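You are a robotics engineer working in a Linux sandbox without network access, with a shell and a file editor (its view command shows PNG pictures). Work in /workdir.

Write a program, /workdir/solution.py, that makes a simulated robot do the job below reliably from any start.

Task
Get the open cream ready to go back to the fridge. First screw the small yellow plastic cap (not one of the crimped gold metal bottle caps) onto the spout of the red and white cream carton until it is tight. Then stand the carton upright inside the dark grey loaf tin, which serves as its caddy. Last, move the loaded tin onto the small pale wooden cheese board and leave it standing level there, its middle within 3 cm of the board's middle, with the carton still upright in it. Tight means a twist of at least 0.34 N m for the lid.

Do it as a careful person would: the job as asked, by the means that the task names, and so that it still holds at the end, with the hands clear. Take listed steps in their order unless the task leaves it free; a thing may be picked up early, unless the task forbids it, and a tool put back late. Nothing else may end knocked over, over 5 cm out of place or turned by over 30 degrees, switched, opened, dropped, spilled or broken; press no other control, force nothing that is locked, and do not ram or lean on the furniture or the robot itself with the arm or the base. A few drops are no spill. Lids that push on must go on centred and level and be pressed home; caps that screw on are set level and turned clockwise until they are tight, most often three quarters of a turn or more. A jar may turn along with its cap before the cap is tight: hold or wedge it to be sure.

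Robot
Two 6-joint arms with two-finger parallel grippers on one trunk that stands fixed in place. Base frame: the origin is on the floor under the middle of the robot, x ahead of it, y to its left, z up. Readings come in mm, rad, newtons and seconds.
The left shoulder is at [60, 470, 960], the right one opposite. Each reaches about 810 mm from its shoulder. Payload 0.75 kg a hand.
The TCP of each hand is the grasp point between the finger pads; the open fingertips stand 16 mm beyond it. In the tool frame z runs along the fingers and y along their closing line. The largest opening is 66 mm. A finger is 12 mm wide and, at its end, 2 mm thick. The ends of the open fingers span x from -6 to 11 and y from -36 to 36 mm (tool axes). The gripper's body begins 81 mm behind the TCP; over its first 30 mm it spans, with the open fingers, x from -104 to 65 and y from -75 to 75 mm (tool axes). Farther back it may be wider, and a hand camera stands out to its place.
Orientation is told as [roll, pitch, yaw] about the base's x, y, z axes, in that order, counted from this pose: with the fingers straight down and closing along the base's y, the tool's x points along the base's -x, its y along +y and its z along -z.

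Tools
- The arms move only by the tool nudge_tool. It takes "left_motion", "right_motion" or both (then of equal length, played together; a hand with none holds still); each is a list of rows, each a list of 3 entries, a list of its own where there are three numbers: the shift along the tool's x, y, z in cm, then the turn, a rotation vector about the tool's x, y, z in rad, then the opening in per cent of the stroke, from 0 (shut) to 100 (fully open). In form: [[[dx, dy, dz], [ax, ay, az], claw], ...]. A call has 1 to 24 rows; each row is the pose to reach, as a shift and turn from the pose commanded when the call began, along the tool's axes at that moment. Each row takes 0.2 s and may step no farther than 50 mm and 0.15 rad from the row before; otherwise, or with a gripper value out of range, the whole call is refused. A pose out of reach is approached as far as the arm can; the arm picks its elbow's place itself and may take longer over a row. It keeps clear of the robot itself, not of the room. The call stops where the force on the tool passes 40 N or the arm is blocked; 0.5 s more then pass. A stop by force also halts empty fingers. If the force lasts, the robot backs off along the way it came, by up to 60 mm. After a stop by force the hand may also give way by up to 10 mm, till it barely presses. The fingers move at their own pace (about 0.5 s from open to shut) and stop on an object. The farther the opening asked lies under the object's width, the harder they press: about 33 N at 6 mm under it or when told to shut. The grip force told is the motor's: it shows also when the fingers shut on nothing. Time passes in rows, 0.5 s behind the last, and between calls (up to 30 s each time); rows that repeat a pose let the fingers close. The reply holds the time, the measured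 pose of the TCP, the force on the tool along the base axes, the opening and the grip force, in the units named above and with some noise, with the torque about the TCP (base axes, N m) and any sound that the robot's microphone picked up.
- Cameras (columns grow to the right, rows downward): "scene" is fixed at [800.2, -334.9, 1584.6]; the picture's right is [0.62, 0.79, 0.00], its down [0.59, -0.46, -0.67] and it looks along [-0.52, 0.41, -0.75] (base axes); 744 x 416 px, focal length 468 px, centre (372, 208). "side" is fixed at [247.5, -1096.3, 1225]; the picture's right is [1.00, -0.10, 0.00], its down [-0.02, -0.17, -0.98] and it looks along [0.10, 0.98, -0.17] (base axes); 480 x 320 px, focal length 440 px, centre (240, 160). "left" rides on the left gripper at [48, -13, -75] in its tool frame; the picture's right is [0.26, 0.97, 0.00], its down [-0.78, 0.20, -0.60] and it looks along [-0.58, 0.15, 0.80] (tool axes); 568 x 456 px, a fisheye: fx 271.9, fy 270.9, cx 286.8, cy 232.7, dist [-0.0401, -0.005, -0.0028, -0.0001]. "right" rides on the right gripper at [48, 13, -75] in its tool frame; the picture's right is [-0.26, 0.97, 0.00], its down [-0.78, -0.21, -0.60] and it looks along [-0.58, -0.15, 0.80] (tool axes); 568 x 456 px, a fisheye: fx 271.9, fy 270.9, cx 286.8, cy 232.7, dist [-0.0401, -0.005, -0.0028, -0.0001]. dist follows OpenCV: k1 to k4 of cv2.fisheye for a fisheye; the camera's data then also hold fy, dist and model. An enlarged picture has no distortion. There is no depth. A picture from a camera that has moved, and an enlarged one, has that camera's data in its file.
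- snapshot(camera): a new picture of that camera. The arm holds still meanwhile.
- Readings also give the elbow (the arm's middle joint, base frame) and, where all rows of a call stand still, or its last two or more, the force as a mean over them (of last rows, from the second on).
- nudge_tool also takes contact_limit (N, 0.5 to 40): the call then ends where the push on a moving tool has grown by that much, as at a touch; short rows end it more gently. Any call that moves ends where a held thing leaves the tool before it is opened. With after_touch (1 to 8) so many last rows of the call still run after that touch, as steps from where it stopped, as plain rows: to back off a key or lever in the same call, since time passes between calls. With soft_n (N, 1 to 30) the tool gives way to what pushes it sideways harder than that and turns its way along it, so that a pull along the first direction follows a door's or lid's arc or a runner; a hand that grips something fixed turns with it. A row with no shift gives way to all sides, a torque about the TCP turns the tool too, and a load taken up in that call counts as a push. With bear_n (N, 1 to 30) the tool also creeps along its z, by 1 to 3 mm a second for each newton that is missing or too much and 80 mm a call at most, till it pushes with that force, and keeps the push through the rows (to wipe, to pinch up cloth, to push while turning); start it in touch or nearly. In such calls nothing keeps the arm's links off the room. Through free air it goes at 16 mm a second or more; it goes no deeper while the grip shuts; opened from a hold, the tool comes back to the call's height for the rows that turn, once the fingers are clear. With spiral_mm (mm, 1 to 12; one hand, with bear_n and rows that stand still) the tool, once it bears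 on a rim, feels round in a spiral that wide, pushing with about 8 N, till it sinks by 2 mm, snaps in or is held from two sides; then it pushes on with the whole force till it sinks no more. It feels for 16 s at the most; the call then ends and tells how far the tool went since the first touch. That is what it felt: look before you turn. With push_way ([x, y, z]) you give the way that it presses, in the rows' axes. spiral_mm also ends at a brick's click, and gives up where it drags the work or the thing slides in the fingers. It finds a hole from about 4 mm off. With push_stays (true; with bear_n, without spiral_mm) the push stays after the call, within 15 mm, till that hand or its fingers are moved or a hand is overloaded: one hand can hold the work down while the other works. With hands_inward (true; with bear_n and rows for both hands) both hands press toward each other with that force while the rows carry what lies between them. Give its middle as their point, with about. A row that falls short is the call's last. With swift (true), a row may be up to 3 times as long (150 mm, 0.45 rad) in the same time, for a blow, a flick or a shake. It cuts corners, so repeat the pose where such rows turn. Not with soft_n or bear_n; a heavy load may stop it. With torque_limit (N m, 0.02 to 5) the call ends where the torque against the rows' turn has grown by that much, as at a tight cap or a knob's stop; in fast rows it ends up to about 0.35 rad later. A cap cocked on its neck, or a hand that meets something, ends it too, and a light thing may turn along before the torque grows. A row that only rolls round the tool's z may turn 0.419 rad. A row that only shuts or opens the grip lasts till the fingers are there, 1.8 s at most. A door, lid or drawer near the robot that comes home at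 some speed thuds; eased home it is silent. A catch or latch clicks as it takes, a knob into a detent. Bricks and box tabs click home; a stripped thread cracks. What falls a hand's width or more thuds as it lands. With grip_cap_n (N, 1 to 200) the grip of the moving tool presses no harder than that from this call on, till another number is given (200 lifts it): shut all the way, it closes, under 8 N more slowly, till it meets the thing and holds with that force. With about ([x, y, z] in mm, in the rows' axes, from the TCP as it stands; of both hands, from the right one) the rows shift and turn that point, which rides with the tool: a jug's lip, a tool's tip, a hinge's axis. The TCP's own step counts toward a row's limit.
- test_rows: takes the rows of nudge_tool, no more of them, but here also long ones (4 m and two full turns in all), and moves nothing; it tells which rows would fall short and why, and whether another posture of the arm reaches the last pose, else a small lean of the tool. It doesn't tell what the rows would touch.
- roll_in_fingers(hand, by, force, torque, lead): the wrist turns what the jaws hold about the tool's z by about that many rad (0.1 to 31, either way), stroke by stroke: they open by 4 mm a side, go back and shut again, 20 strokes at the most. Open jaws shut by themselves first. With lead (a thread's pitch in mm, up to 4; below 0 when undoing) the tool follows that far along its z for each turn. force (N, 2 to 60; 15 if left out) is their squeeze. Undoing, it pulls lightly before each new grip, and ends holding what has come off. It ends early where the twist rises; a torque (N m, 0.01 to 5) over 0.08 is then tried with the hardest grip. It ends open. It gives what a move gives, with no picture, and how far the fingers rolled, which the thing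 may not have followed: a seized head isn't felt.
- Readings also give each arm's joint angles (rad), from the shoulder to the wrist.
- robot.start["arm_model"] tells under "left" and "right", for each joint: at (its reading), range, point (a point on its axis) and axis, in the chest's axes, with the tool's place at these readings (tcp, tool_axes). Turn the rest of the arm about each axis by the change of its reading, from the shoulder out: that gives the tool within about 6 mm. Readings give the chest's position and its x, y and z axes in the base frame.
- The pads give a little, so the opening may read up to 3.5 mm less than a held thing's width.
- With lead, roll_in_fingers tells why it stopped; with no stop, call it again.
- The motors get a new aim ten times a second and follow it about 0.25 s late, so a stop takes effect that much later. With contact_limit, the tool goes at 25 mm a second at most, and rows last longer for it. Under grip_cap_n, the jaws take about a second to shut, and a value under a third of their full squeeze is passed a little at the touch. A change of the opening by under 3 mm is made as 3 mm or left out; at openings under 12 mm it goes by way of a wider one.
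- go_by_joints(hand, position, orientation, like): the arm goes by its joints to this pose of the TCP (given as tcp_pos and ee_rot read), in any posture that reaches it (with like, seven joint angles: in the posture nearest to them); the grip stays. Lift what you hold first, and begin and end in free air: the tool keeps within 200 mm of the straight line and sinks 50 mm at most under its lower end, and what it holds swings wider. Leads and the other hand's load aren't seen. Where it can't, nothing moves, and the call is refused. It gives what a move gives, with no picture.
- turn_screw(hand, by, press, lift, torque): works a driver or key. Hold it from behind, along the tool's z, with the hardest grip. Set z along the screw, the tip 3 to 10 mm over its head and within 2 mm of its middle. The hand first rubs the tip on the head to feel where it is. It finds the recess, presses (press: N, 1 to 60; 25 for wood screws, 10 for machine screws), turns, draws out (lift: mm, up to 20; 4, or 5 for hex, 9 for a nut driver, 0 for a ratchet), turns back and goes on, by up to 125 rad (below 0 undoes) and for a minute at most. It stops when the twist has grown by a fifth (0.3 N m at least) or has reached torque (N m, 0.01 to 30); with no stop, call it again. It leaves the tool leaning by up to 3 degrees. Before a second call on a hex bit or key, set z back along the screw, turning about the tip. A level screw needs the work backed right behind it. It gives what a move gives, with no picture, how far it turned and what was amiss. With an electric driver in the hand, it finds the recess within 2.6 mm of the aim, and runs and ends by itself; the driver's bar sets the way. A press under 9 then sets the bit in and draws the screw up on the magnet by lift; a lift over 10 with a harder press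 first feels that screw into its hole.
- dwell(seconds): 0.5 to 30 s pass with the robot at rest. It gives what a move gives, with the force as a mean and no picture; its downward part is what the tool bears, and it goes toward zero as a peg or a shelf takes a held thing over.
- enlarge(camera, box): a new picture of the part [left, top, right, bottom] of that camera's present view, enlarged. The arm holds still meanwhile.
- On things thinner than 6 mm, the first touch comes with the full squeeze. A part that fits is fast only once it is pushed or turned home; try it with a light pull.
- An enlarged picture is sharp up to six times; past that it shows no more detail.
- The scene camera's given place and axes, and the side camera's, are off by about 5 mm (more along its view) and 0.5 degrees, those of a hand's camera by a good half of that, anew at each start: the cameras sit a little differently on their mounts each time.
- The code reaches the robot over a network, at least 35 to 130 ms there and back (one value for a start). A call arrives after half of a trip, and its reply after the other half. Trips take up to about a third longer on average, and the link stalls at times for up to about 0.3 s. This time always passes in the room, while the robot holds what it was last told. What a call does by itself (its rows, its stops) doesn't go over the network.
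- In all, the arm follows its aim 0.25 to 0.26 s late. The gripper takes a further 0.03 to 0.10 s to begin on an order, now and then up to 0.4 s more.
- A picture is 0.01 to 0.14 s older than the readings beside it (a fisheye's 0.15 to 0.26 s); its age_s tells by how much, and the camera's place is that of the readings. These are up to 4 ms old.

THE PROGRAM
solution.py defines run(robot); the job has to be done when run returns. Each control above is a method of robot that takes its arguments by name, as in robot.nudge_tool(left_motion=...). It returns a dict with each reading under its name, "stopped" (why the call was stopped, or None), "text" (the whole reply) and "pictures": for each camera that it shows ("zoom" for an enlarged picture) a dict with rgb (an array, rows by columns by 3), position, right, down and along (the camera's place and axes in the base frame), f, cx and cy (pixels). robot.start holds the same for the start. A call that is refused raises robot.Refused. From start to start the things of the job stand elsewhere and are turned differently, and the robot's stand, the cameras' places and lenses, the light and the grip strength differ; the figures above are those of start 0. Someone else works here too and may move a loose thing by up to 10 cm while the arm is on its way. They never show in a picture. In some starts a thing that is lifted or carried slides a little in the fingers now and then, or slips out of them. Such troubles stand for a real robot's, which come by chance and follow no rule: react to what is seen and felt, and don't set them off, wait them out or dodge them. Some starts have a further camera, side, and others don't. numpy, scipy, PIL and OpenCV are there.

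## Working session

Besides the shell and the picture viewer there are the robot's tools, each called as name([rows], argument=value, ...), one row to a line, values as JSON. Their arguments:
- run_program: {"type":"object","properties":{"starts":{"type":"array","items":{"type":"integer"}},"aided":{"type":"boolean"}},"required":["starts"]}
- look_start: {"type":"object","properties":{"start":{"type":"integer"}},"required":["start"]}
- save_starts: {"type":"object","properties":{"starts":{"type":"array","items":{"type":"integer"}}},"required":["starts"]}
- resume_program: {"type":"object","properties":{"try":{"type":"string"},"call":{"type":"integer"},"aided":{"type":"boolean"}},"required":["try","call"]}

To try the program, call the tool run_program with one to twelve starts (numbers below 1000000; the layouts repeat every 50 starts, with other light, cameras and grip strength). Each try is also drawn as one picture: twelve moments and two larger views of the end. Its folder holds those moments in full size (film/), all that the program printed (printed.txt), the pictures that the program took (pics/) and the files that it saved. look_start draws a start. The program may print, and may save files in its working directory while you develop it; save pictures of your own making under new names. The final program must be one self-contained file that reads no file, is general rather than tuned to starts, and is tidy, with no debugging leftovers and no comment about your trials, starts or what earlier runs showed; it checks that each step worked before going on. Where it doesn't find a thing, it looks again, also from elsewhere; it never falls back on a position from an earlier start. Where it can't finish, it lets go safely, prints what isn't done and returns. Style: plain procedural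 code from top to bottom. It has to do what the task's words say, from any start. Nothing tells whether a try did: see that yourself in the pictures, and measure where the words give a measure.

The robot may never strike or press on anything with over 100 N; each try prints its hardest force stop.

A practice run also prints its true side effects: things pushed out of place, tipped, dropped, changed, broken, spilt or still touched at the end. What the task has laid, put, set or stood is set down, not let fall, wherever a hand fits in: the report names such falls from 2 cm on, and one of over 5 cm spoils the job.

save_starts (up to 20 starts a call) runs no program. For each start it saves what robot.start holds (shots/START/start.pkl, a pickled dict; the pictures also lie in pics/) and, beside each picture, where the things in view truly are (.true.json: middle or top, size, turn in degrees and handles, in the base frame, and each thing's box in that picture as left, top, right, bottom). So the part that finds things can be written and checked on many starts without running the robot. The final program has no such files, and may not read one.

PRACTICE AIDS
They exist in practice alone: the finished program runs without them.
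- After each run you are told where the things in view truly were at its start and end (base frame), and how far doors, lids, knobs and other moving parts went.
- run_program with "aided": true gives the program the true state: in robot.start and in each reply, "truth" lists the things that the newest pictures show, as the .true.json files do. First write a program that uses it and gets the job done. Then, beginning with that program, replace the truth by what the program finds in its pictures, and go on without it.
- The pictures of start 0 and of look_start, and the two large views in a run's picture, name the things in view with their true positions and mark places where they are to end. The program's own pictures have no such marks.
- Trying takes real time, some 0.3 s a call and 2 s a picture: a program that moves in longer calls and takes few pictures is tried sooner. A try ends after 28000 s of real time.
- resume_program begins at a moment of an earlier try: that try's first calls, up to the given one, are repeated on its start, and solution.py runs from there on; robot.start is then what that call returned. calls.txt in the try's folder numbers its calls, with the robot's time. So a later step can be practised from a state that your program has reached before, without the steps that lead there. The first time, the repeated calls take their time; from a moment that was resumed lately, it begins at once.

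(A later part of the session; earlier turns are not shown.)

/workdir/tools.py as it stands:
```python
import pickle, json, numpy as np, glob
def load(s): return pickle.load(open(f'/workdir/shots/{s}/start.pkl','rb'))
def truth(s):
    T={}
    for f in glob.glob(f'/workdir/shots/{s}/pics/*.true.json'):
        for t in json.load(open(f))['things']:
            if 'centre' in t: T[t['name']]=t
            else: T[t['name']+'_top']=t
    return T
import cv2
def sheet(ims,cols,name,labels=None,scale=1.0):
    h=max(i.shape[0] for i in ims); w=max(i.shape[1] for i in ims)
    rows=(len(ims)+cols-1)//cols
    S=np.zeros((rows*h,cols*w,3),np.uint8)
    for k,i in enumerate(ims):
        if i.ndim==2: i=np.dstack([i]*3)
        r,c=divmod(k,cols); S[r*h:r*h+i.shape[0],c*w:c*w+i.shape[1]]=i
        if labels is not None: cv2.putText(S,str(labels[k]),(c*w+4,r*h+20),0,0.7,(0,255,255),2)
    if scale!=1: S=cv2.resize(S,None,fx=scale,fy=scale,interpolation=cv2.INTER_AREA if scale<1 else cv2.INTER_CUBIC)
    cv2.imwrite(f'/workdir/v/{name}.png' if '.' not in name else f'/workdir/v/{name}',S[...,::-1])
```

View /workdir/v/sc0.jpg

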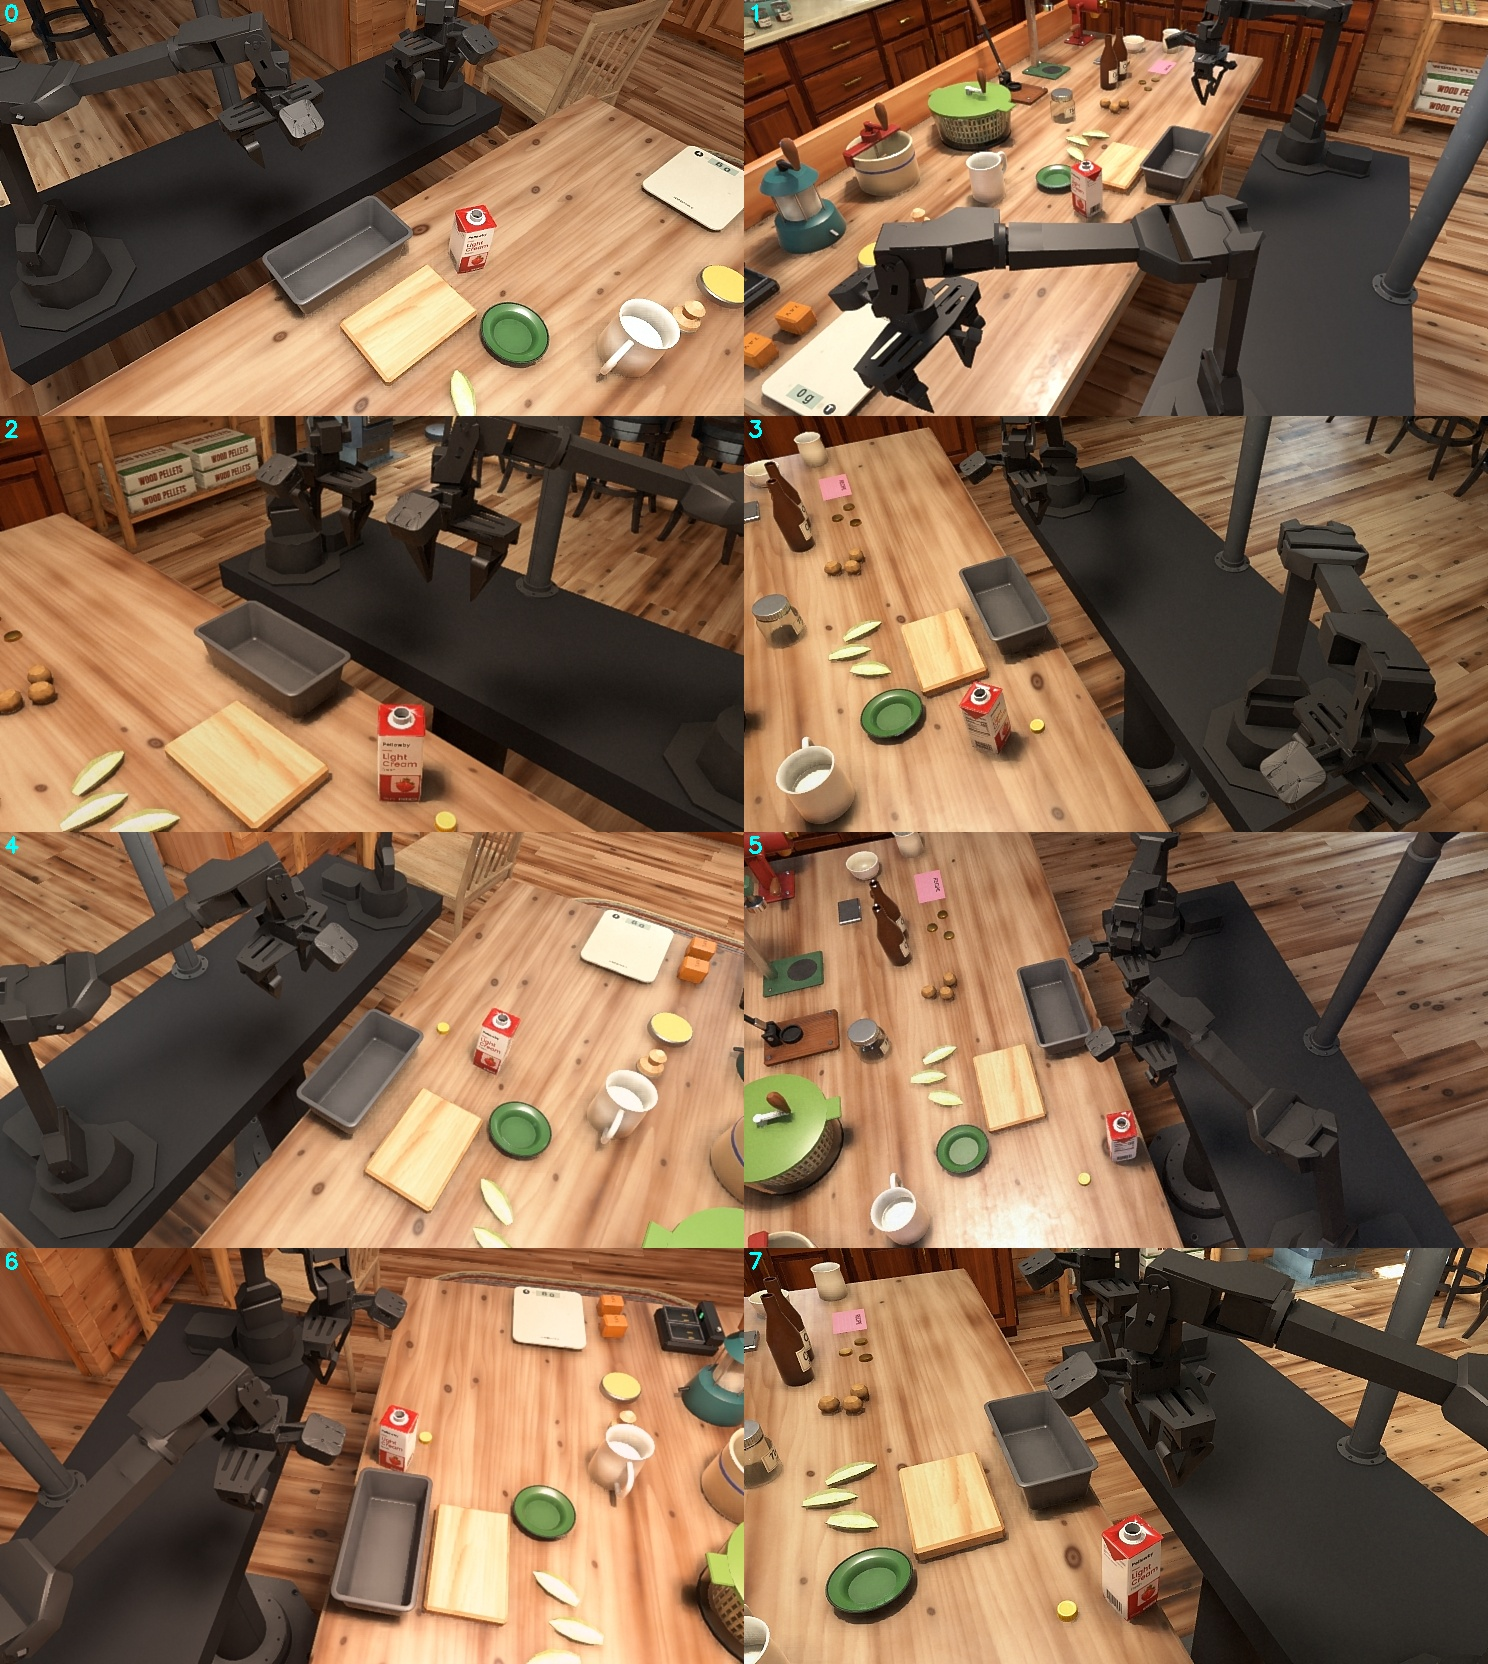

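View /workdir/v/sc1.jpg

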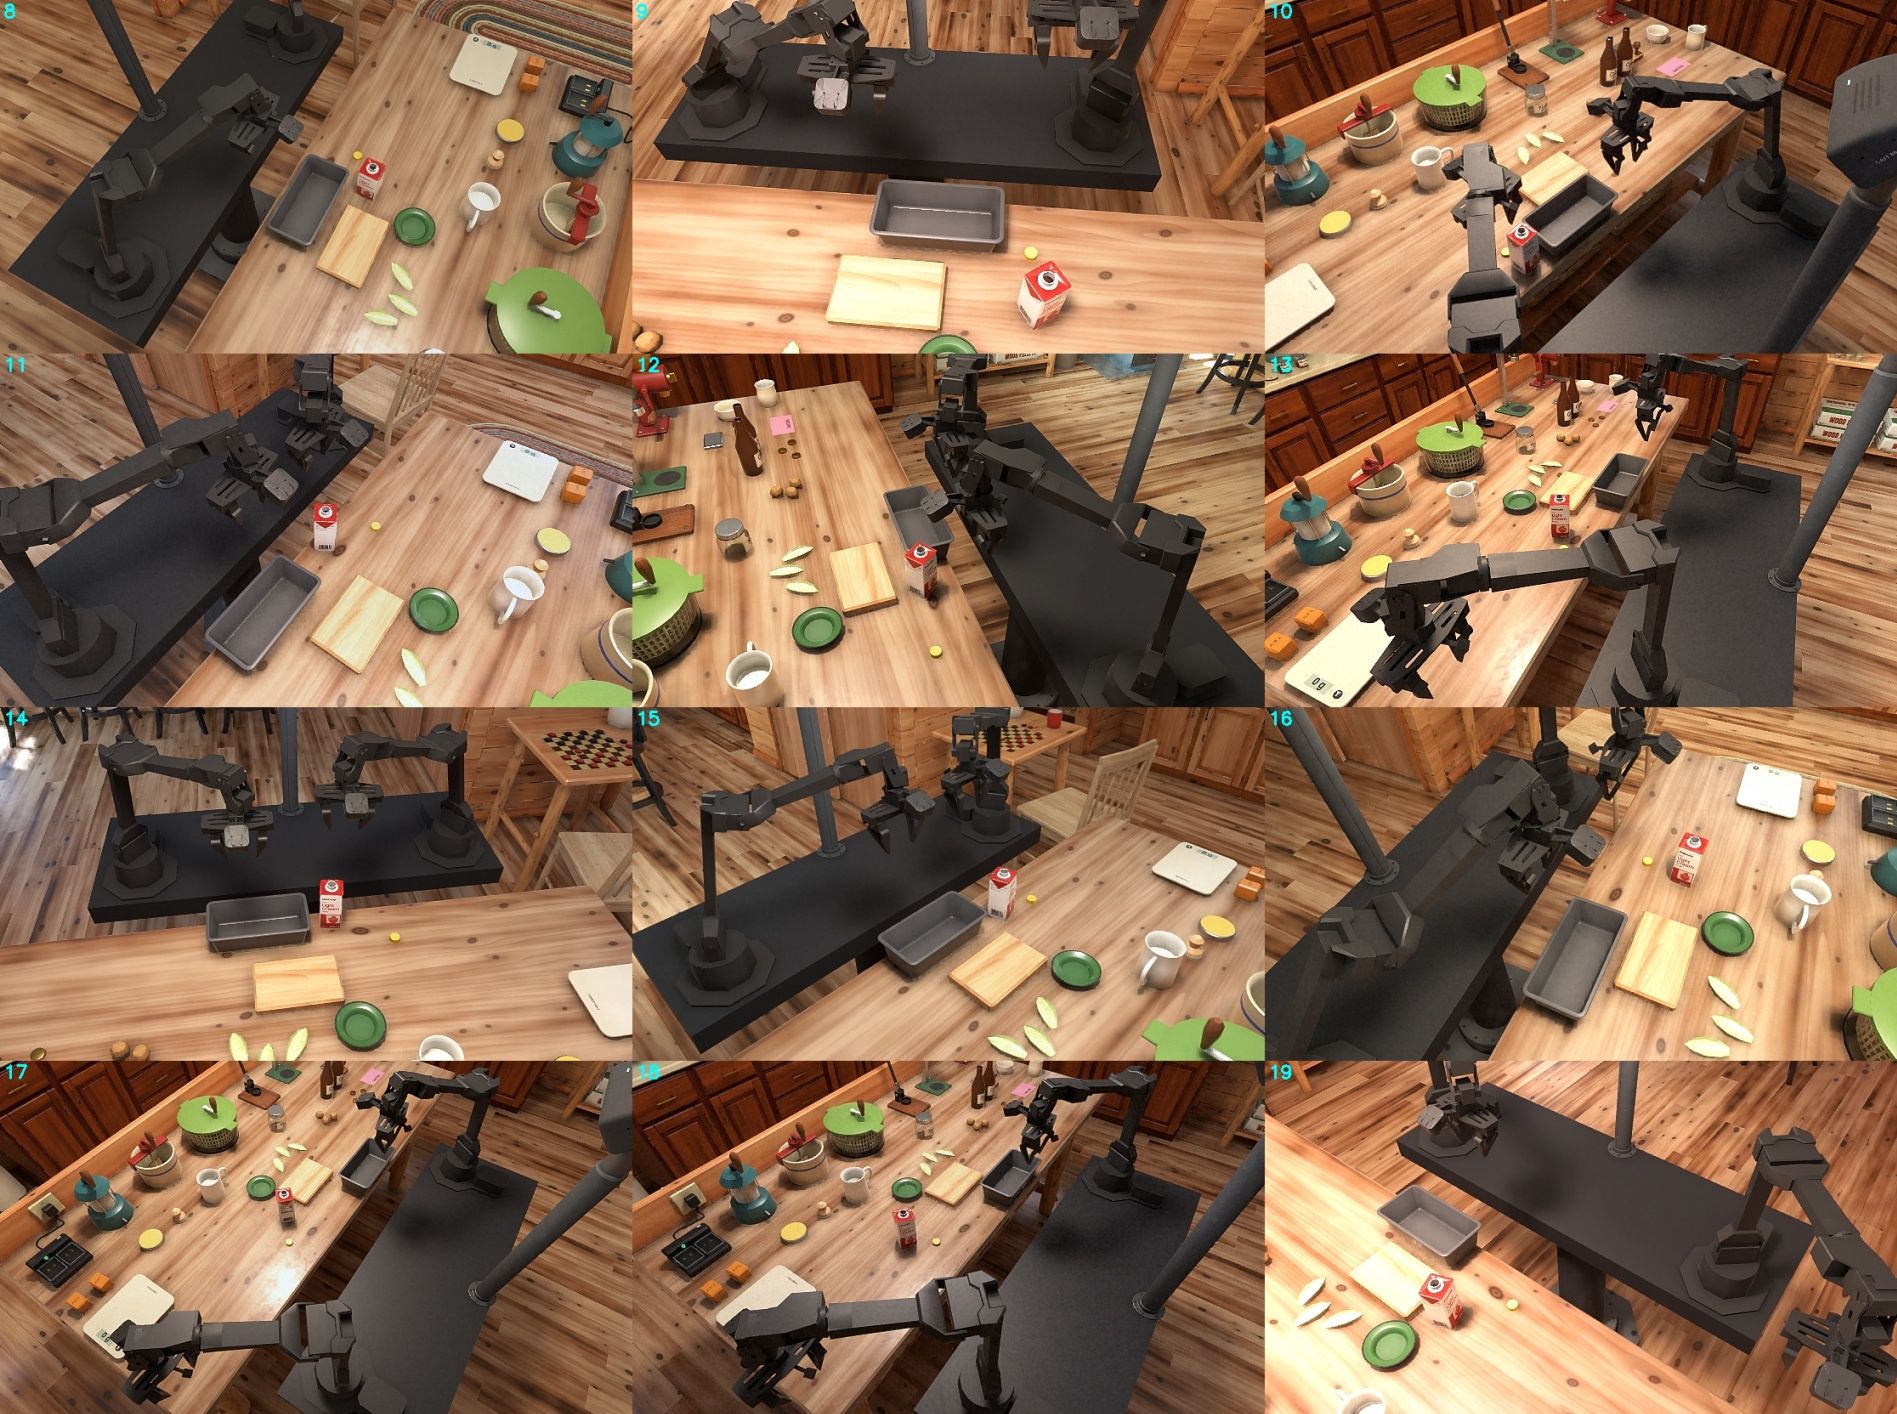

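```bash
cd /workdir; python3 -c "
from tools import *
L=[0,2,5,6,7,9,10,11,12,14,15,16]
sheet([load(s)['pictures']['left']['rgb'] for s in L],4,'l0.jpg',L,0.8)
sheet([load(s)['pictures']['side']['rgb'] for s in range(0,12)],4,'sd.jpg',range(0,12),0.8)
for s in range(20): p=load(s)['pictures']['side']; print(s,p['position'],p['along'],p['f'])
"
```

```text
0 [  247.5 -1096.3  1225. ] [ 0.0975  0.9798 -0.1747] 439.6
1 [1101.6 1180.4 1442.4] [-0.5999 -0.7535 -0.2688] 439.6
2 [ 969.2 -465.6 1252.3] [-0.773   0.5472 -0.3209] 393.1
3 [-211.3  925.7 1318.3] [ 0.61   -0.7462 -0.2665] 439.6
4 [  352.4 -1886.8  1744.4] [ 0.0206  0.9363 -0.3507] 439.6
5 [ 243.  -860.2 1336.9] [ 0.1526  0.9034 -0.4008] 389.0
6 [1518.2  -73.1 1214.2] [-0.9804  0.1045 -0.1671] 439.6
7 [ 219.1 1954.1 1538.2] [ 0.045  -0.9679 -0.2472] 439.6
8 [ 818.1 -580.4 1441.4] [-0.4621  0.6794 -0.5701] 355.5
9 [ 268.   877.5 1334.9] [ 0.1357 -0.9169 -0.3752] 439.6
10 [  225.6 -1069.5  1346.3] [ 0.1565  0.9515 -0.2648] 439.6
11 [ 1021.4 -1319.4  1550.9] [-0.4653  0.8128 -0.3505] 439.6
12 [  87.2  682.2 1298.9] [ 0.381  -0.8267 -0.414 ] 439.6
13 [1782.  1009.8 1530.4] [-0.8496 -0.452  -0.2718] 439.6
14 [ 219.8 -769.2 1258.3] [ 0.1553  0.9214 -0.3564] 439.6
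15 [ 157.9  743.1 1197.6] [ 0.1988 -0.9621 -0.1867] 439.6
16 [ 230.1 -985.1 1416.5] [ 0.1446  0.9268 -0.3467] 439.6
17 [-236.4 -581.9 1341.9] [ 0.6561  0.6405 -0.3992] 439.6
18 [1148.3 1231.4 1371.1] [-0.6269 -0.7457 -0.2259] 439.6
19 [-255.5 1285.3 1438. ] [ 0.4899 -0.8313 -0.2625] 439.6
```

View /workdir/v/l0.jpg

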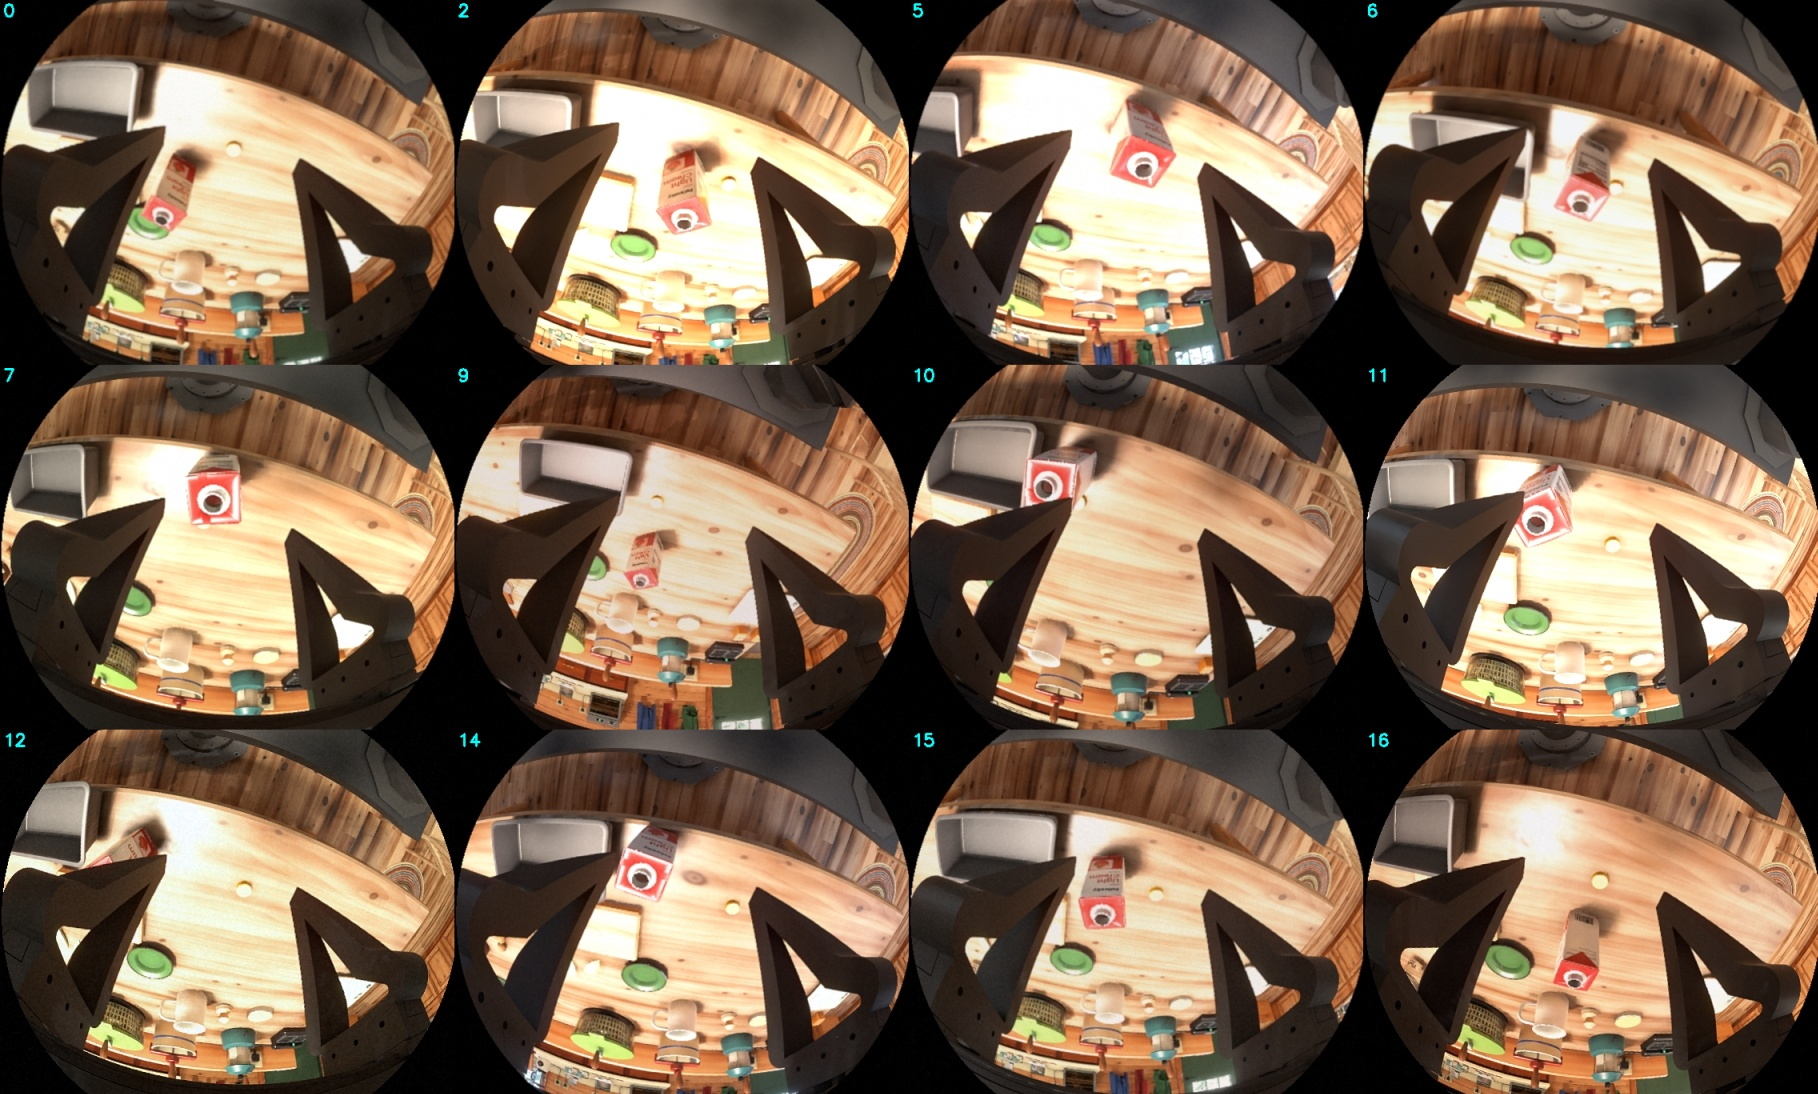

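View /workdir/v/sd.jpg

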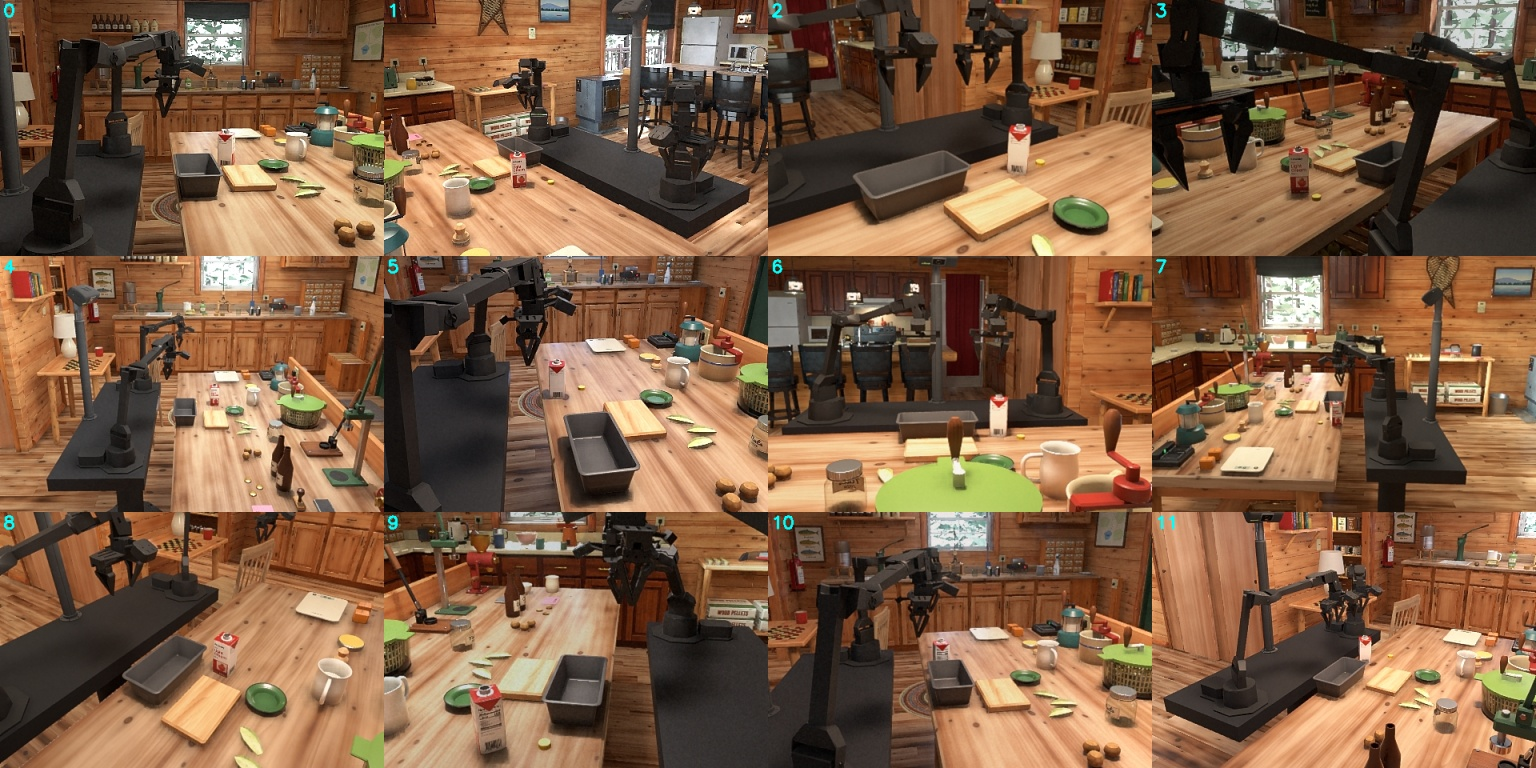

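```bash
cd /workdir; mkdir -p dev; cat > dev/base.py <<'E'
import numpy as np, cv2, pickle, time
from scipy.spatial.transform import Rotation as Rot
np.set_printoptions(precision=2, suppress=True, linewidth=200)
DOWN = np.diag([-1.0, 1.0, -1.0])
S = {}
LOG = []
def note(r, tag=''):
    S['r'] = r
    LOG.append((tag, r))
    return r
def pose(h):
    r = S['r']
    return np.array(r[h + '_tcp_pos'], float), Rot.from_euler('xyz', r[h + '_ee_rot']).as_matrix() @ DOWN
def ori(az, lean=0.0, roll=0.0):
    """fingers lean from straight down toward azimuth az (deg); roll about tool z"""
    return Rot.from_euler('z', az, degrees=True).as_matrix() @ Rot.from_euler('y', -lean, degrees=True).as_matrix() @ DOWN @ Rot.from_euler('z', roll, degrees=True).as_matrix()
def show(h, tag=''):
    r = S['r']
    print(f"[{r['time_s']:.1f}] {tag} {h} p={r[h+'_tcp_pos']} rot={np.degrees(r[h+'_ee_rot'])} F={r[h+'_force']} M={r[h+'_moment']} o={r[h+'_opening']} g={r[h+'_grasp_force']} q={r[h+'_joint angles']} stop={r['stopped']}")
def shift(h, d, dR=None, claw=None, step=30, astep=0.12, hold=0, **kw):
    p, R = pose(h)
    if claw is not None: S[h + 'claw'] = claw
    claw = S.get(h + 'claw', 100)
    dl = R.T @ np.asarray(d, float)
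    rv = np.zeros(3) if dR is None else R.T @ np.asarray(dR, float)
    n = int(max(1, np.ceil(np.linalg.norm(dl) / step), np.ceil(np.linalg.norm(rv) / astep)))
    n = min(n, 24 - hold)
    rows = [[list(dl * k / n / 10), list(rv * k / n), claw] for k in range(1, n + 1)]
    rows += [rows[-1]] * hold
    return note(S['robot'].nudge_tool(**{h + '_motion': rows}, **kw), 'move')
def goto(h, P, Rt=None, it=1, **kw):
    for i in range(it):
        p, R = pose(h)
        shift(h, np.asarray(P, float) - p, None if Rt is None else Rot.from_matrix(Rt @ R.T).as_rotvec(), **kw)
        p, R = pose(h)
        print('   goto', h, np.asarray(P, float), 'err', p - P, '' if Rt is None else np.degrees(Rot.from_matrix(R @ Rt.T).as_rotvec()), S['r']['stopped'])
def snap(c, tag=''):
    r = S['robot'].snapshot(camera=c); LOG.append((tag or 'snap', r)); return r
def project(pic, X):
    d = np.asarray(X, float) - pic['position']
    return np.array([pic['cx'] + pic['f'] * (d @ pic['right']) / (d @ pic['along']), pic['cy'] + pic['f'] * (d @ pic['down']) / (d @ pic['along'])])
def zoom(c, X, half, tag=''):
    pic = S['cams'][c]
    u = project(pic, X); k = half * pic['f'] / np.linalg.norm(np.asarray(X) - pic['position'])
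    H, W = pic['rgb'].shape[:2]
    box = [int(max(0, u[0] - k)), int(max(0, u[1] - k)), int(min(W, u[0] + k)), int(min(H, u[1] + k))]
    r = S['robot'].enlarge(camera=c, box=box); LOG.append((tag or 'zoom', r)); return r
def true(r, name):
    for t in r.get('truth', []):
        if t['name'] == name and 'centre' in t: return t
def run(robot):
    S['robot'] = robot; note(robot.start, 'start'); S['cams'] = dict(robot.start['pictures'])
    try: main(robot)
    finally: pickle.dump(LOG, open('log.pkl', 'wb'))
E
cat > dev/e1.py <<'E'
def main(robot):
    print(robot.start['truth'])
    C=np.array([491,131,926.])
    zoom('scene',C,85); r=zoom('side',C,85); print(r['text']); print({k:(v.shape if k=='rgb' else v) for k,v in r['pictures']['zoom'].items()}, list(r))
    zoom('scene',[359,-64,895],150); zoom('side',[359,-64,895],110)
    zoom('side',pose('right')[0]+[0,0,70],140)
    goto('right',[300,-300,1100],ori(0),it=2); print(S['r']['text'], list(S['r']), list(S['r']['pictures']))
    goto('left',[440,180,1090],ori(-23),it=3); show('left')
    r=snap('left'); print(r['text'], r['truth'])
    goto('left',[480,140,1040],ori(-23),it=3); show('left')
    snap('left'); snap('scene')
    zoom('side',pose('left')[0]+[0,0,50],140)
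    r=robot.enlarge(camera='left',box=[190,80,390,280]); LOG.append(('z',r)); print({k:(v.shape if k=='rgb' else v) for k,v in r['pictures']['zoom'].items()})
    for d in ([2,0,0],[2,0,0],[2,0,0],[-2,0,0],[-2,0,0],[-2,0,0],[0,2,0],[0,2,0],[0,2,0],[0,-2,0],[0,-2,0],[0,-2,0],[0,0,2],[0,0,2],[0,0,2],[0,0,-2],[0,0,-2],[0,0,-2],[0,0,-2],[0,0,-2]):
        shift('left',d); show('left',str(d))
    goto('left',[400,240,1040],ori(50),it=1)
    goto('left',[415,225,960],ori(50),it=2); show('left')
    snap('left'); snap('scene')
    goto('left',[400,240,1080],ori(50),it=1)
    goto('right',[420,-100,1060],ori(45),it=2); show('right')
    snap('right')
E
cat dev/base.py dev/e1.py > solution.py
```

```text
(no output)
```

run_program(starts=[0], aided=true)

```text
start 0: the program ran to its end; ended at 38 s after 47 calls; force stops 0; side effects: none; picture: runs/002_start0/film.png
truly, at the start (base frame, mm): light cream carton middle [491.0, 131.0, 926.0], turned 67.0 degrees; loaf tin top [359.0, -64.0, 864.0], turned 90.0 degrees; loaf tin middle [359.0, -64.0, 895.0], turned 90.0 degrees; cheese board middle [525.0, -41.0, 872.0], turned 90.0 degrees; lid middle [420.0, 219.0, 865.0], turned 90.0 degrees; butter dish middle [650.0, 79.0, 872.0], turned 90.0 degrees
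truly, at the end (base frame, mm): light cream carton middle [491.0, 131.0, 926.0], turned 67.0 degrees; loaf tin top [359.0, -64.0, 864.0], turned 90.0 degrees; loaf tin middle [359.0, -64.0, 895.0], turned 90.0 degrees; cheese board middle [525.0, -41.0, 872.0], turned 90.0 degrees; lid middle [420.0, 219.0, 865.0], turned 90.0 degrees; endive leaf middle [670.0, -59.0, 865.0], turned 148.0 degrees; endive leaf middle [665.0, -181.0, 865.0], turned -166.0 degrees; endive leaf middle [700.0, -126.0, 865.0], turned 170.0 degrees; butter dish middle [650.0, 79.0, 872.0], turned 90.0 degrees; cream jug middle [780.0, 176.0, 910.0], turned 90.0 degrees; walnut middle [650.0, -402.0, 875.0], turned 140.0 degrees; lid middle [810.0, -241.0, 944.0], turned -90.0 degrees; nut jar middle [810.0, -241.0, 904.0], turned -90.0 degrees; walnut middle [635.0, -445.0, 875.0], turned 90.0 degrees
9, 139.8, 1034.3] rot=[ -0.17   0.4  -22.92] F=[-16.8, 13.9, -9.6] M=[-0.23, -0.42, -0.03] o=66.0 g=0.1 q=[0.665, 0.773, 0.0, 0.454, 0.005, 1.922, 0.265] stop=None
[21.5] [0, 0, 2] left p=[478.7, 139.6, 1041.2] rot=[ -0.29  -0.17 -22.92] F=[-20.8, 17.1, -9.9] M=[-0.22, -0.42, -0.01] o=66.0 g=0.0 q=[0.667, 0.778, 0.0, 0.419, 0.005, 1.941, 0.267] stop=None
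[22.3] [0, 0, 2] left p=[478.4, 139.8, 1042.3] rot=[ -0.29  -0.11 -22.92] F=[-14.7, 13.4, -8.2] M=[-0.2, -0.39, 0.0] o=66.0 g=0.0 q=[0.667, 0.785, 0.0, 0.401, 0.005, 1.953, 0.267] stop=None
[23.1] [0, 0, 2] left p=[478.5, 140.0, 1044.9] rot=[ -0.29  -0.11 -22.92] F=[-17.8, 14.4, -8.5] M=[-0.26, -0.41, -0.03] o=66.0 g=0.0 q=[0.667, 0.799, 0.0, 0.367, 0.005, 1.972, 0.267] stop=None
[24.1] [0, 0, -2] left p=[478.4, 139.8, 1041.2] rot=[ -0.23   0.17 -22.98] F=[6.2, -4.3, 7.0] M=[0.32, 0.31, 0.0] o=66.0 g=0.0 q=[0.667, 0.794, 0.0, 0.389, 0.005, 1.962, 0.267] stop=None
[25.1] [0, 0, -2] left p=[478.9, 139.3, 1033.7] rot=[ -0.11   0.8  -23.03] F=[13.2, -9.4, 7.3] M=[0.33, 0.33, 0.01] o=66.0 g=0.0 q=[0.667, 0.791, 0.0, 0.424, 0.005, 1.941, 0.267] stop=None
[25.9] [0, 0, -2] left p=[479.2, 138.8, 1030.0] rot=[  0.     1.03 -23.03] F=[9.5, -7.2, 5.2] M=[0.33, 0.33, 0.0] o=66.0 g=0.1 q=[0.667, 0.789, 0.0, 0.438, 0.005, 1.93, 0.267] stop=None
[26.7] [0, 0, -2] left p=[479.7, 138.1, 1027.3] rot=[  0.     1.03 -23.03] F=[15.1, -11.7, 8.3] M=[0.32, 0.32, -0.03] o=66.0 g=0.2 q=[0.667, 0.789, 0.0, 0.45, 0.005, 1.92, 0.267] stop=None
[27.6] [0, 0, -2] left p=[479.8, 138.1, 1021.7] rot=[  0.11   1.38 -22.98] F=[19.5, -14.7, 8.4] M=[0.28, 0.33, -0.03] o=66.0 g=0.2 q=[0.667, 0.785, 0.0, 0.475, 0.005, 1.906, 0.267] stop=None
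   goto left [ 400.  240. 1040.] err [-0.9 -2.2 -1.8] [-0.17  0.15 -0.61] None
   goto left [415. 225. 960.] err [ 1.   1.5 18.2] [-1.15 -1.65  0.47] None
   goto left [415. 225. 960.] err [ 0.3 -0.4 -1.1] [-0.02 -0.21  0.31] None
[32.6]  left p=[415.3, 224.6, 958.9] rot=[-0.17 -0.11 50.31] F=[2.1, -0.2, 6.6] M=[0.22, 0.42, 0.0] o=66.0 g=0.1 q=[0.604, 0.279, 0.0, 1.538, 0.0, 1.319, 1.482] stop=None
   goto left [ 400.  240. 1080.] err [  1.5  -2.2 -20.9] [1.33 2.03 0.01] None
   goto right [ 420. -100. 1060.] err [ 1.6 -2.   5.9] [ 0.32 -0.41 -0.71] None
   goto right [ 420. -100. 1060.] err [ 0.6  0.8 -1. ] [-0.16 -0.    0.03] None
[37.5]  right p=[420.6, -99.2, 1059.0] rot=[-0.11  0.11 45.03] F=[8.5, 8.7, 9.6] M=[-0.31, 0.26, -0.06] o=66.0 g=0.0 q=[0.799, 0.688, 0.0, 0.527, -0.002, 1.93, 0.014] stop=None
```

```bash
cd /workdir; ls runs/002_start0 runs/002_start0/pics; cut -c1-900 runs/002_start0/printed.txt | head -75 | cut -c1-420; head -12 runs/002_start0/calls.txt | cut -c1-200; python3 -c "
from tools import *
L=pickle.load(open('runs/002_start0/log.pkl','rb'))
ims=[p['rgb'] for t,r in L[1:] for p in r.get('pictures',{}).values()]
print([i.shape for i in ims])
ims=[cv2.resize(i,None,fx=min(568/i.shape[1],456/i.shape[0]),fy=min(568/i.shape[1],456/i.shape[0])) for i in ims]
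sheet(ims,4,'a.jpg',range(len(ims)),0.85)
"
```

```text
runs/002_start0:
calls.txt
film
film.png
log.pkl
pics
printed.txt
solution.py

runs/002_start0/pics:
000_left.json
000_left.png
000_right.json
000_right.png
000_scene.json
000_scene.png
000_side.json
000_side.png
001_zoom.json
001_zoom.png
002_zoom.json
002_zoom.png
003_zoom.json
003_zoom.png
004_zoom.json
004_zoom.png
005_zoom.json
005_zoom.png
012_left.json
012_left.png
016_left.json
016_left.png
017_scene.json
017_scene.png
018_zoom.json
018_zoom.png
019_zoom.json
019_zoom.png
047_left.json
047_left.png
048_scene.json
048_scene.png
052_right.json
052_right.png
[{'name': 'light cream carton', 'centre': [491.0, 131.0, 926.0], 'size': [57.0, 57.0, 133.0], 'yaw': 67.0, 'tilt': 0, 'foot_top_z': [860.0, 993.0]}, {'name': 'loaf tin', 'top': [359.0, -64.0, 864.0], 'size': [206.0, 86.0], 'yaw': 90.0}, {'name': 'loaf tin', 'centre': [359.0, -64.0, 895.0], 'size': [250.0, 130.0, 70.0], 'yaw': 90.0, 'tilt': 0, 'foot_top_z': [860.0, 930.0]}, {'name': 'cheese board', 'centre': [525.0, -
5.52 times; it has an f, cx and cy of its own
{'position': array([  247.5, -1096.3,  1225. ]), 'right': array([ 1. , -0.1,  0. ]), 'down': array([-0.02, -0.17, -0.98]), 'along': array([ 0.1 ,  0.98, -0.17]), 'f': 2425.4, 'cx': 13.8, 'cy': 16.6, 'age_s': 0.108, 'rgb': (320, 480, 3)} ['stopped', 'text', '5.52 times; it has an f, cx and cy of its own', 'truth', 'pictures']
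   goto right [ 300. -300. 1100.] err [ 0.7  2.1 -2.2] [-0.17  0.8   0.17] None
   goto right [ 300. -300. 1100.] err [ 0.  -0.7 -0.5] [ 0.29 -0.11 -0.11] None
time_s: 3.5
left_tcp_pos: [303.0, 184.9, 1122.5]
left_ee_rot: [0.007, 0.005, -0.001]
left_force: [-0.8, 0.5, -2.4]
left_moment: [-0.14, 0.01, -0.03]
left_opening: 66.0
left_grasp_force: 0.0
left_joint angles: [0.866, 0.082, 0.0, 1.258, 0.0, 1.81, 0.864]
left_elbow: [114.8, 405.9, 1254.0]
right_tcp_pos: [300.0, -300.7, 1099.5]
right_ee_rot: [0.005, -0.002, -0.002]
right_force: [12.6, 8.5, 8.3]
right_moment: [-0.2, 0.4, 0.04]
right_opening: 66.0
right_grasp_force: 0.2
right_joint angles: [0.613, -0.213, 0.0, 1.672, 0.003, 1.679, 0.613]
right_elbow: [56.1, -472.9, 1266.0]
right joints allow a turn about the tool's z of: [2.443, -3.665]
chest position: [-0.0, -0.0, 959.9]
chest axes: [[1.0, 0.0, 0.0], [0.0, 1.0, 0.0], [0.0, 0.0, 1.0]] ['stopped', 'text', 'time_s', 'left_tcp_pos', 'left_ee_rot', 'left_force', 'left_moment', 'left_opening', 'left_grasp_force', 'left_joint angles', 'left_elbow', 'right_tcp_pos', 'right_ee_rot', 'right_force', 'right_moment', 'right_opening', 'right_grasp_force', 'right_joint angles', 'right_elbow', "right joints allow a turn about the tool's z of", 'ches
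   goto left [ 440.  180. 1090.] err [-3.3  1.3  1.8] [-0.2  -0.04  0.2 ] None
   goto left [ 440.  180. 1090.] err [ 1.7 -1.   0.6] [-0.2  -0.04  0.14] None
   goto left [ 440.  180. 1090.] err [ 1.5 -0.9 -0.2] [-0.11  0.05 -0.32] None
[6.8]  left p=[441.5, 179.1, 1089.8] rot=[ -0.11   0.   -23.32] F=[5.3, -4.4, 6.7] M=[-0.02, -0.08, 0.07] o=66.0 g=0.1 q=[0.649, 0.496, 0.0, 0.756, 0.003, 1.89, 0.243] stop=None
taken [{'name': 'light cream carton', 'centre': [491.0, 131.0, 926.0], 'size': [57.0, 57.0, 133.0], 'yaw': 67.0, 'tilt': 0, 'foot_top_z': [860.0, 993.0]}, {'name': 'loaf tin', 'top': [359.0, -64.0, 864.0], 'size': [206.0, 86.0], 'yaw': 90.0}, {'name': 'loaf tin', 'centre': [359.0, -64.0, 895.0], 'size': [250.0, 130.0, 70.0], 'yaw': 90.0, 'tilt': 0, 'foot_top_z': [860.0, 930.0]}, {'name': 'cheese board', 'centre': [52
   goto left [ 480.  140. 1040.] err [-0.7  3.4 -0.2] [0.26 0.02 0.08] None
   goto left [ 480.  140. 1040.] err [ 0.4 -0.1  0.1] [ 0.21 -0.09 -0.03] None
   goto left [ 480.  140. 1040.] err [-0.2 -1.4 -2.8] [ 0.01  0.31 -0.09] None
[10.0]  left p=[479.8, 138.6, 1037.2] rot=[ -0.11   0.29 -23.09] F=[6.5, -5.9, 6.9] M=[0.31, 0.35, -0.02] o=66.0 g=0.1 q=[0.667, 0.805, 0.0, 0.384, 0.003, 1.958, 0.264] stop=None
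{'position': array([ 430.8,  145.7, 1112.4]), 'right': array([ 0.14,  0.99, -0.  ]), 'down': array([ 0.8 , -0.11,  0.59]), 'along': array([ 0.59, -0.08, -0.81]), 'f': 633.5, 'cx': 273.5, 'cy': 443.1, 'age_s': 0.231, 'rgb': (568, 568, 3)}
[11.5] [2, 0, 0] left p=[481.4, 137.4, 1040.4] rot=[ -0.29  -0.11 -23.09] F=[-11.8, 8.6, -5.2] M=[-0.24, -0.38, 0.01] o=66.0 g=0.0 q=[0.667, 0.845, 0.0, 0.293, 0.005, 2.0, 0.265] stop=None
[12.3] [2, 0, 0] left p=[481.9, 137.7, 1036.4] rot=[ -0.11   0.29 -23.09] F=[4.1, -5.4, 4.8] M=[0.32, 0.29, 0.01] o=66.0 g=0.1 q=[0.667, 0.845, 0.0, 0.309, 0.005, 1.993, 0.265] stop=None
[13.1] [2, 0, 0] left p=[483.0, 137.0, 1039.6] rot=[ -0.29  -0.17 -23.03] F=[-8.9, 6.5, -2.0] M=[-0.24, -0.42, 0.04] o=66.0 g=0.1 q=[0.665, 0.866, 0.0, 0.257, 0.005, 2.014, 0.265] stop=None
[14.0] [-2, 0, 0] left p=[483.5, 136.5, 1017.9] rot=[  0.4    2.18 -22.98] F=[19.0, -14.6, 3.5] M=[0.32, 0.31, 0.01] o=66.0 g=0.1 q=[0.665, 0.866, 0.0, 0.335, 0.005, 1.979, 0.265] stop=None
[14.8] [-2, 0, 0] left p=[481.8, 137.6, 1017.8] rot=[  0.29   2.18 -22.98] F=[24.5, -19.2, 7.8] M=[0.36, 0.3, -0.02] o=66.0 g=0.0 q=[0.665, 0.827, 0.0, 0.408, 0.005, 1.944, 0.264] stop=None
[15.6] [-2, 0, 0] left p=[480.3, 138.9, 1018.5] rot=[  0.29   2.12 -22.92] F=[26.9, -19.3, 8.9] M=[0.32, 0.31, -0.03] o=66.0 g=0.0 q=[0.665, 0.803, 0.0, 0.452, 0.005, 1.923, 0.265] stop=None
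[16.5] [0, 2, 0] left p=[479.4, 139.7, 1017.6] rot=[  0.29   2.12 -22.92] F=[27.0, -21.1, 9.1] M=[0.35, 0.33, 0.0] o=66.0 g=0.0 q=[0.665, 0.787, 0.0, 0.489, 0.005, 1.906, 0.265] stop=None
[17.3] [0, 2, 0] left p=[478.6, 140.2, 1018.4] rot=[  0.29   2.12 -22.92] F=[26.8, -22.4, 8.8] M=[0.36, 0.34, 0.03] o=66.0 g=0.1 q=[0.665, 0.78, 0.0, 0.499, 0.005, 1.901, 0.265] stop=None
[18.1] [0, 2, 0] left p=[478.1, 141.4, 1018.7] rot=[  0.29   2.12 -22.92] F=[27.0, -21.7, 9.3] M=[0.35, 0.3, 0.05] o=66.0 g=0.0 q=[0.665, 0.768, 0.0, 0.518, 0.005, 1.892, 0.265] stop=None
[19.0] [0, -2, 0] left p=[479.0, 141.4, 1020.5] rot=[  0.23   1.78 -22.86] F=[-4.4, 2.6, -9.5] M=[-0.25, -0.4, 0.06] o=66.0 g=0.0 q=[0.663, 0.77, 0.0, 0.51, 0.005, 1.894, 0.265] stop=None
[19.8] [0, -2, 0] left p=[479.4, 140.7, 1029.3] rot=[  0.     0.92 -22.92] F=[-12.4, 10.5, -9.5] M=[-0.23, -0.41, -0.04] o=66.0 g=0.1 q=[0.663, 0.771, 0.0, 0.475, 0.005, 1.911, 0.265] stop=None
[20.6] [0, -2, 0] left p=[478.9, 139.8, 1034.3] rot=[ -0.17   0.4  -22.92] F=[-16.8, 13.9, -9.6] M=[-0.23, -0.42, -0.03] o=66.0 g=0.1 q=[0.665, 0.773, 0.0, 0.454, 0.005, 1.922, 0.265] stop=None
[21.5] [0, 0, 2] left p=[478.7, 139.6, 1041.2] rot=[ -0.29  -0.17 -22.92] F=[-20.8, 17.1, -9.9] M=[-0.22, -0.42, -0.01] o=66.0 g=0.0 q=[0.667, 0.778, 0.0, 0.419, 0.005, 1.941, 0.267] stop=None
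[22.3] [0, 0, 2] left p=[478.4, 139.8, 1042.3] rot=[ -0.29  -0.11 -22.92] F=[-14.7, 13.4, -8.2] M=[-0.2, -0.39, 0.0] o=66.0 g=0.0 q=[0.667, 0.785, 0.0, 0.401, 0.005, 1.953, 0.267] stop=None
[23.1] [0, 0, 2] left p=[478.5, 140.0, 1044.9] rot=[ -0.29  -0.11 -22.92] F=[-17.8, 14.4, -8.5] M=[-0.26, -0.41, -0.03] o=66.0 g=0.0 q=[0.667, 0.799, 0.0, 0.367, 0.005, 1.972, 0.267] stop=None
[24.1] [0, 0, -2] left p=[478.4, 139.8, 1041.2] rot=[ -0.23   0.17 -22.98] F=[6.2, -4.3, 7.0] M=[0.32, 0.31, 0.0] o=66.0 g=0.0 q=[0.667, 0.794, 0.0, 0.389, 0.005, 1.962, 0.267] stop=None
[25.1] [0, 0, -2] left p=[478.9, 139.3, 1033.7] rot=[ -0.11   0.8  -23.03] F=[13.2, -9.4, 7.3] M=[0.33, 0.33, 0.01] o=66.0 g=0.0 q=[0.667, 0.791, 0.0, 0.424, 0.005, 1.941, 0.267] stop=None
[25.9] [0, 0, -2] left p=[479.2, 138.8, 1030.0] rot=[  0.     1.03 -23.03] F=[9.5, -7.2, 5.2] M=[0.33, 0.33, 0.0] o=66.0 g=0.1 q=[0.667, 0.789, 0.0, 0.438, 0.005, 1.93, 0.267] stop=None
[26.7] [0, 0, -2] left p=[479.7, 138.1, 1027.3] rot=[  0.     1.03 -23.03] F=[15.1, -11.7, 8.3] M=[0.32, 0.32, -0.03] o=66.0 g=0.2 q=[0.667, 0.789, 0.0, 0.45, 0.005, 1.92, 0.267] stop=None
[27.6] [0, 0, -2] left p=[479.8, 138.1, 1021.7] rot=[  0.11   1.38 -22.98] F=[19.5, -14.7, 8.4] M=[0.28, 0.33, -0.03] o=66.0 g=0.2 q=[0.667, 0.785, 0.0, 0.475, 0.005, 1.906, 0.267] stop=None
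   goto left [ 400.  240. 1040.] err [-0.9 -2.2 -1.8] [-0.17  0.15 -0.61] None
   goto left [415. 225. 960.] err [ 1.   1.5 18.2] [-1.15 -1.65  0.47] None
   goto left [415. 225. 960.] err [ 0.3 -0.4 -1.1] [-0.02 -0.21  0.31] None
[32.6]  left p=[415.3, 224.6, 958.9] rot=[-0.17 -0.11 50.31] F=[2.1, -0.2, 6.6] M=[0.22, 0.42, 0.0] o=66.0 g=0.1 q=[0.604, 0.279, 0.0, 1.538, 0.0, 1.319, 1.482] stop=None
   goto left [ 400.  240. 1080.] err [  1.5  -2.2 -20.9] [1.33 2.03 0.01] None
   goto right [ 420. -100. 1060.] err [ 1.6 -2.   5.9] [ 0.32 -0.41 -0.71] None
   goto right [ 420. -100. 1060.] err [ 0.6  0.8 -1. ] [-0.16 -0.    0.03] None
[37.5]  right p=[420.6, -99.2, 1059.0] rot=[-0.11  0.11 45.03] F=[8.5, 8.7, 9.6] M=[-0.31, 0.26, -0.06] o=66.0 g=0.0 q=[0.799, 0.688, 0.0, 0.527, -0.002, 1.93, 0.014] stop=None
1 0.1 s enlarge
2 0.3 s enlarge
3 0.4 s enlarge
4 0.5 s enlarge
5 0.7 s enlarge
6 2.7 s nudge_tool
7 3.5 s nudge_tool
8 5.2 s nudge_tool
9 6.0 s nudge_tool
10 6.8 s nudge_tool
11 6.9 s snapshot
12 8.3 s nudge_tool
[(416, 744, 3), (320, 480, 3), (416, 744, 3), (320, 480, 3), (320, 480, 3), (456, 568, 3), (456, 568, 3), (416, 744, 3), (320, 480, 3), (568, 568, 3), (456, 568, 3), (416, 744, 3), (456, 568, 3)]
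```

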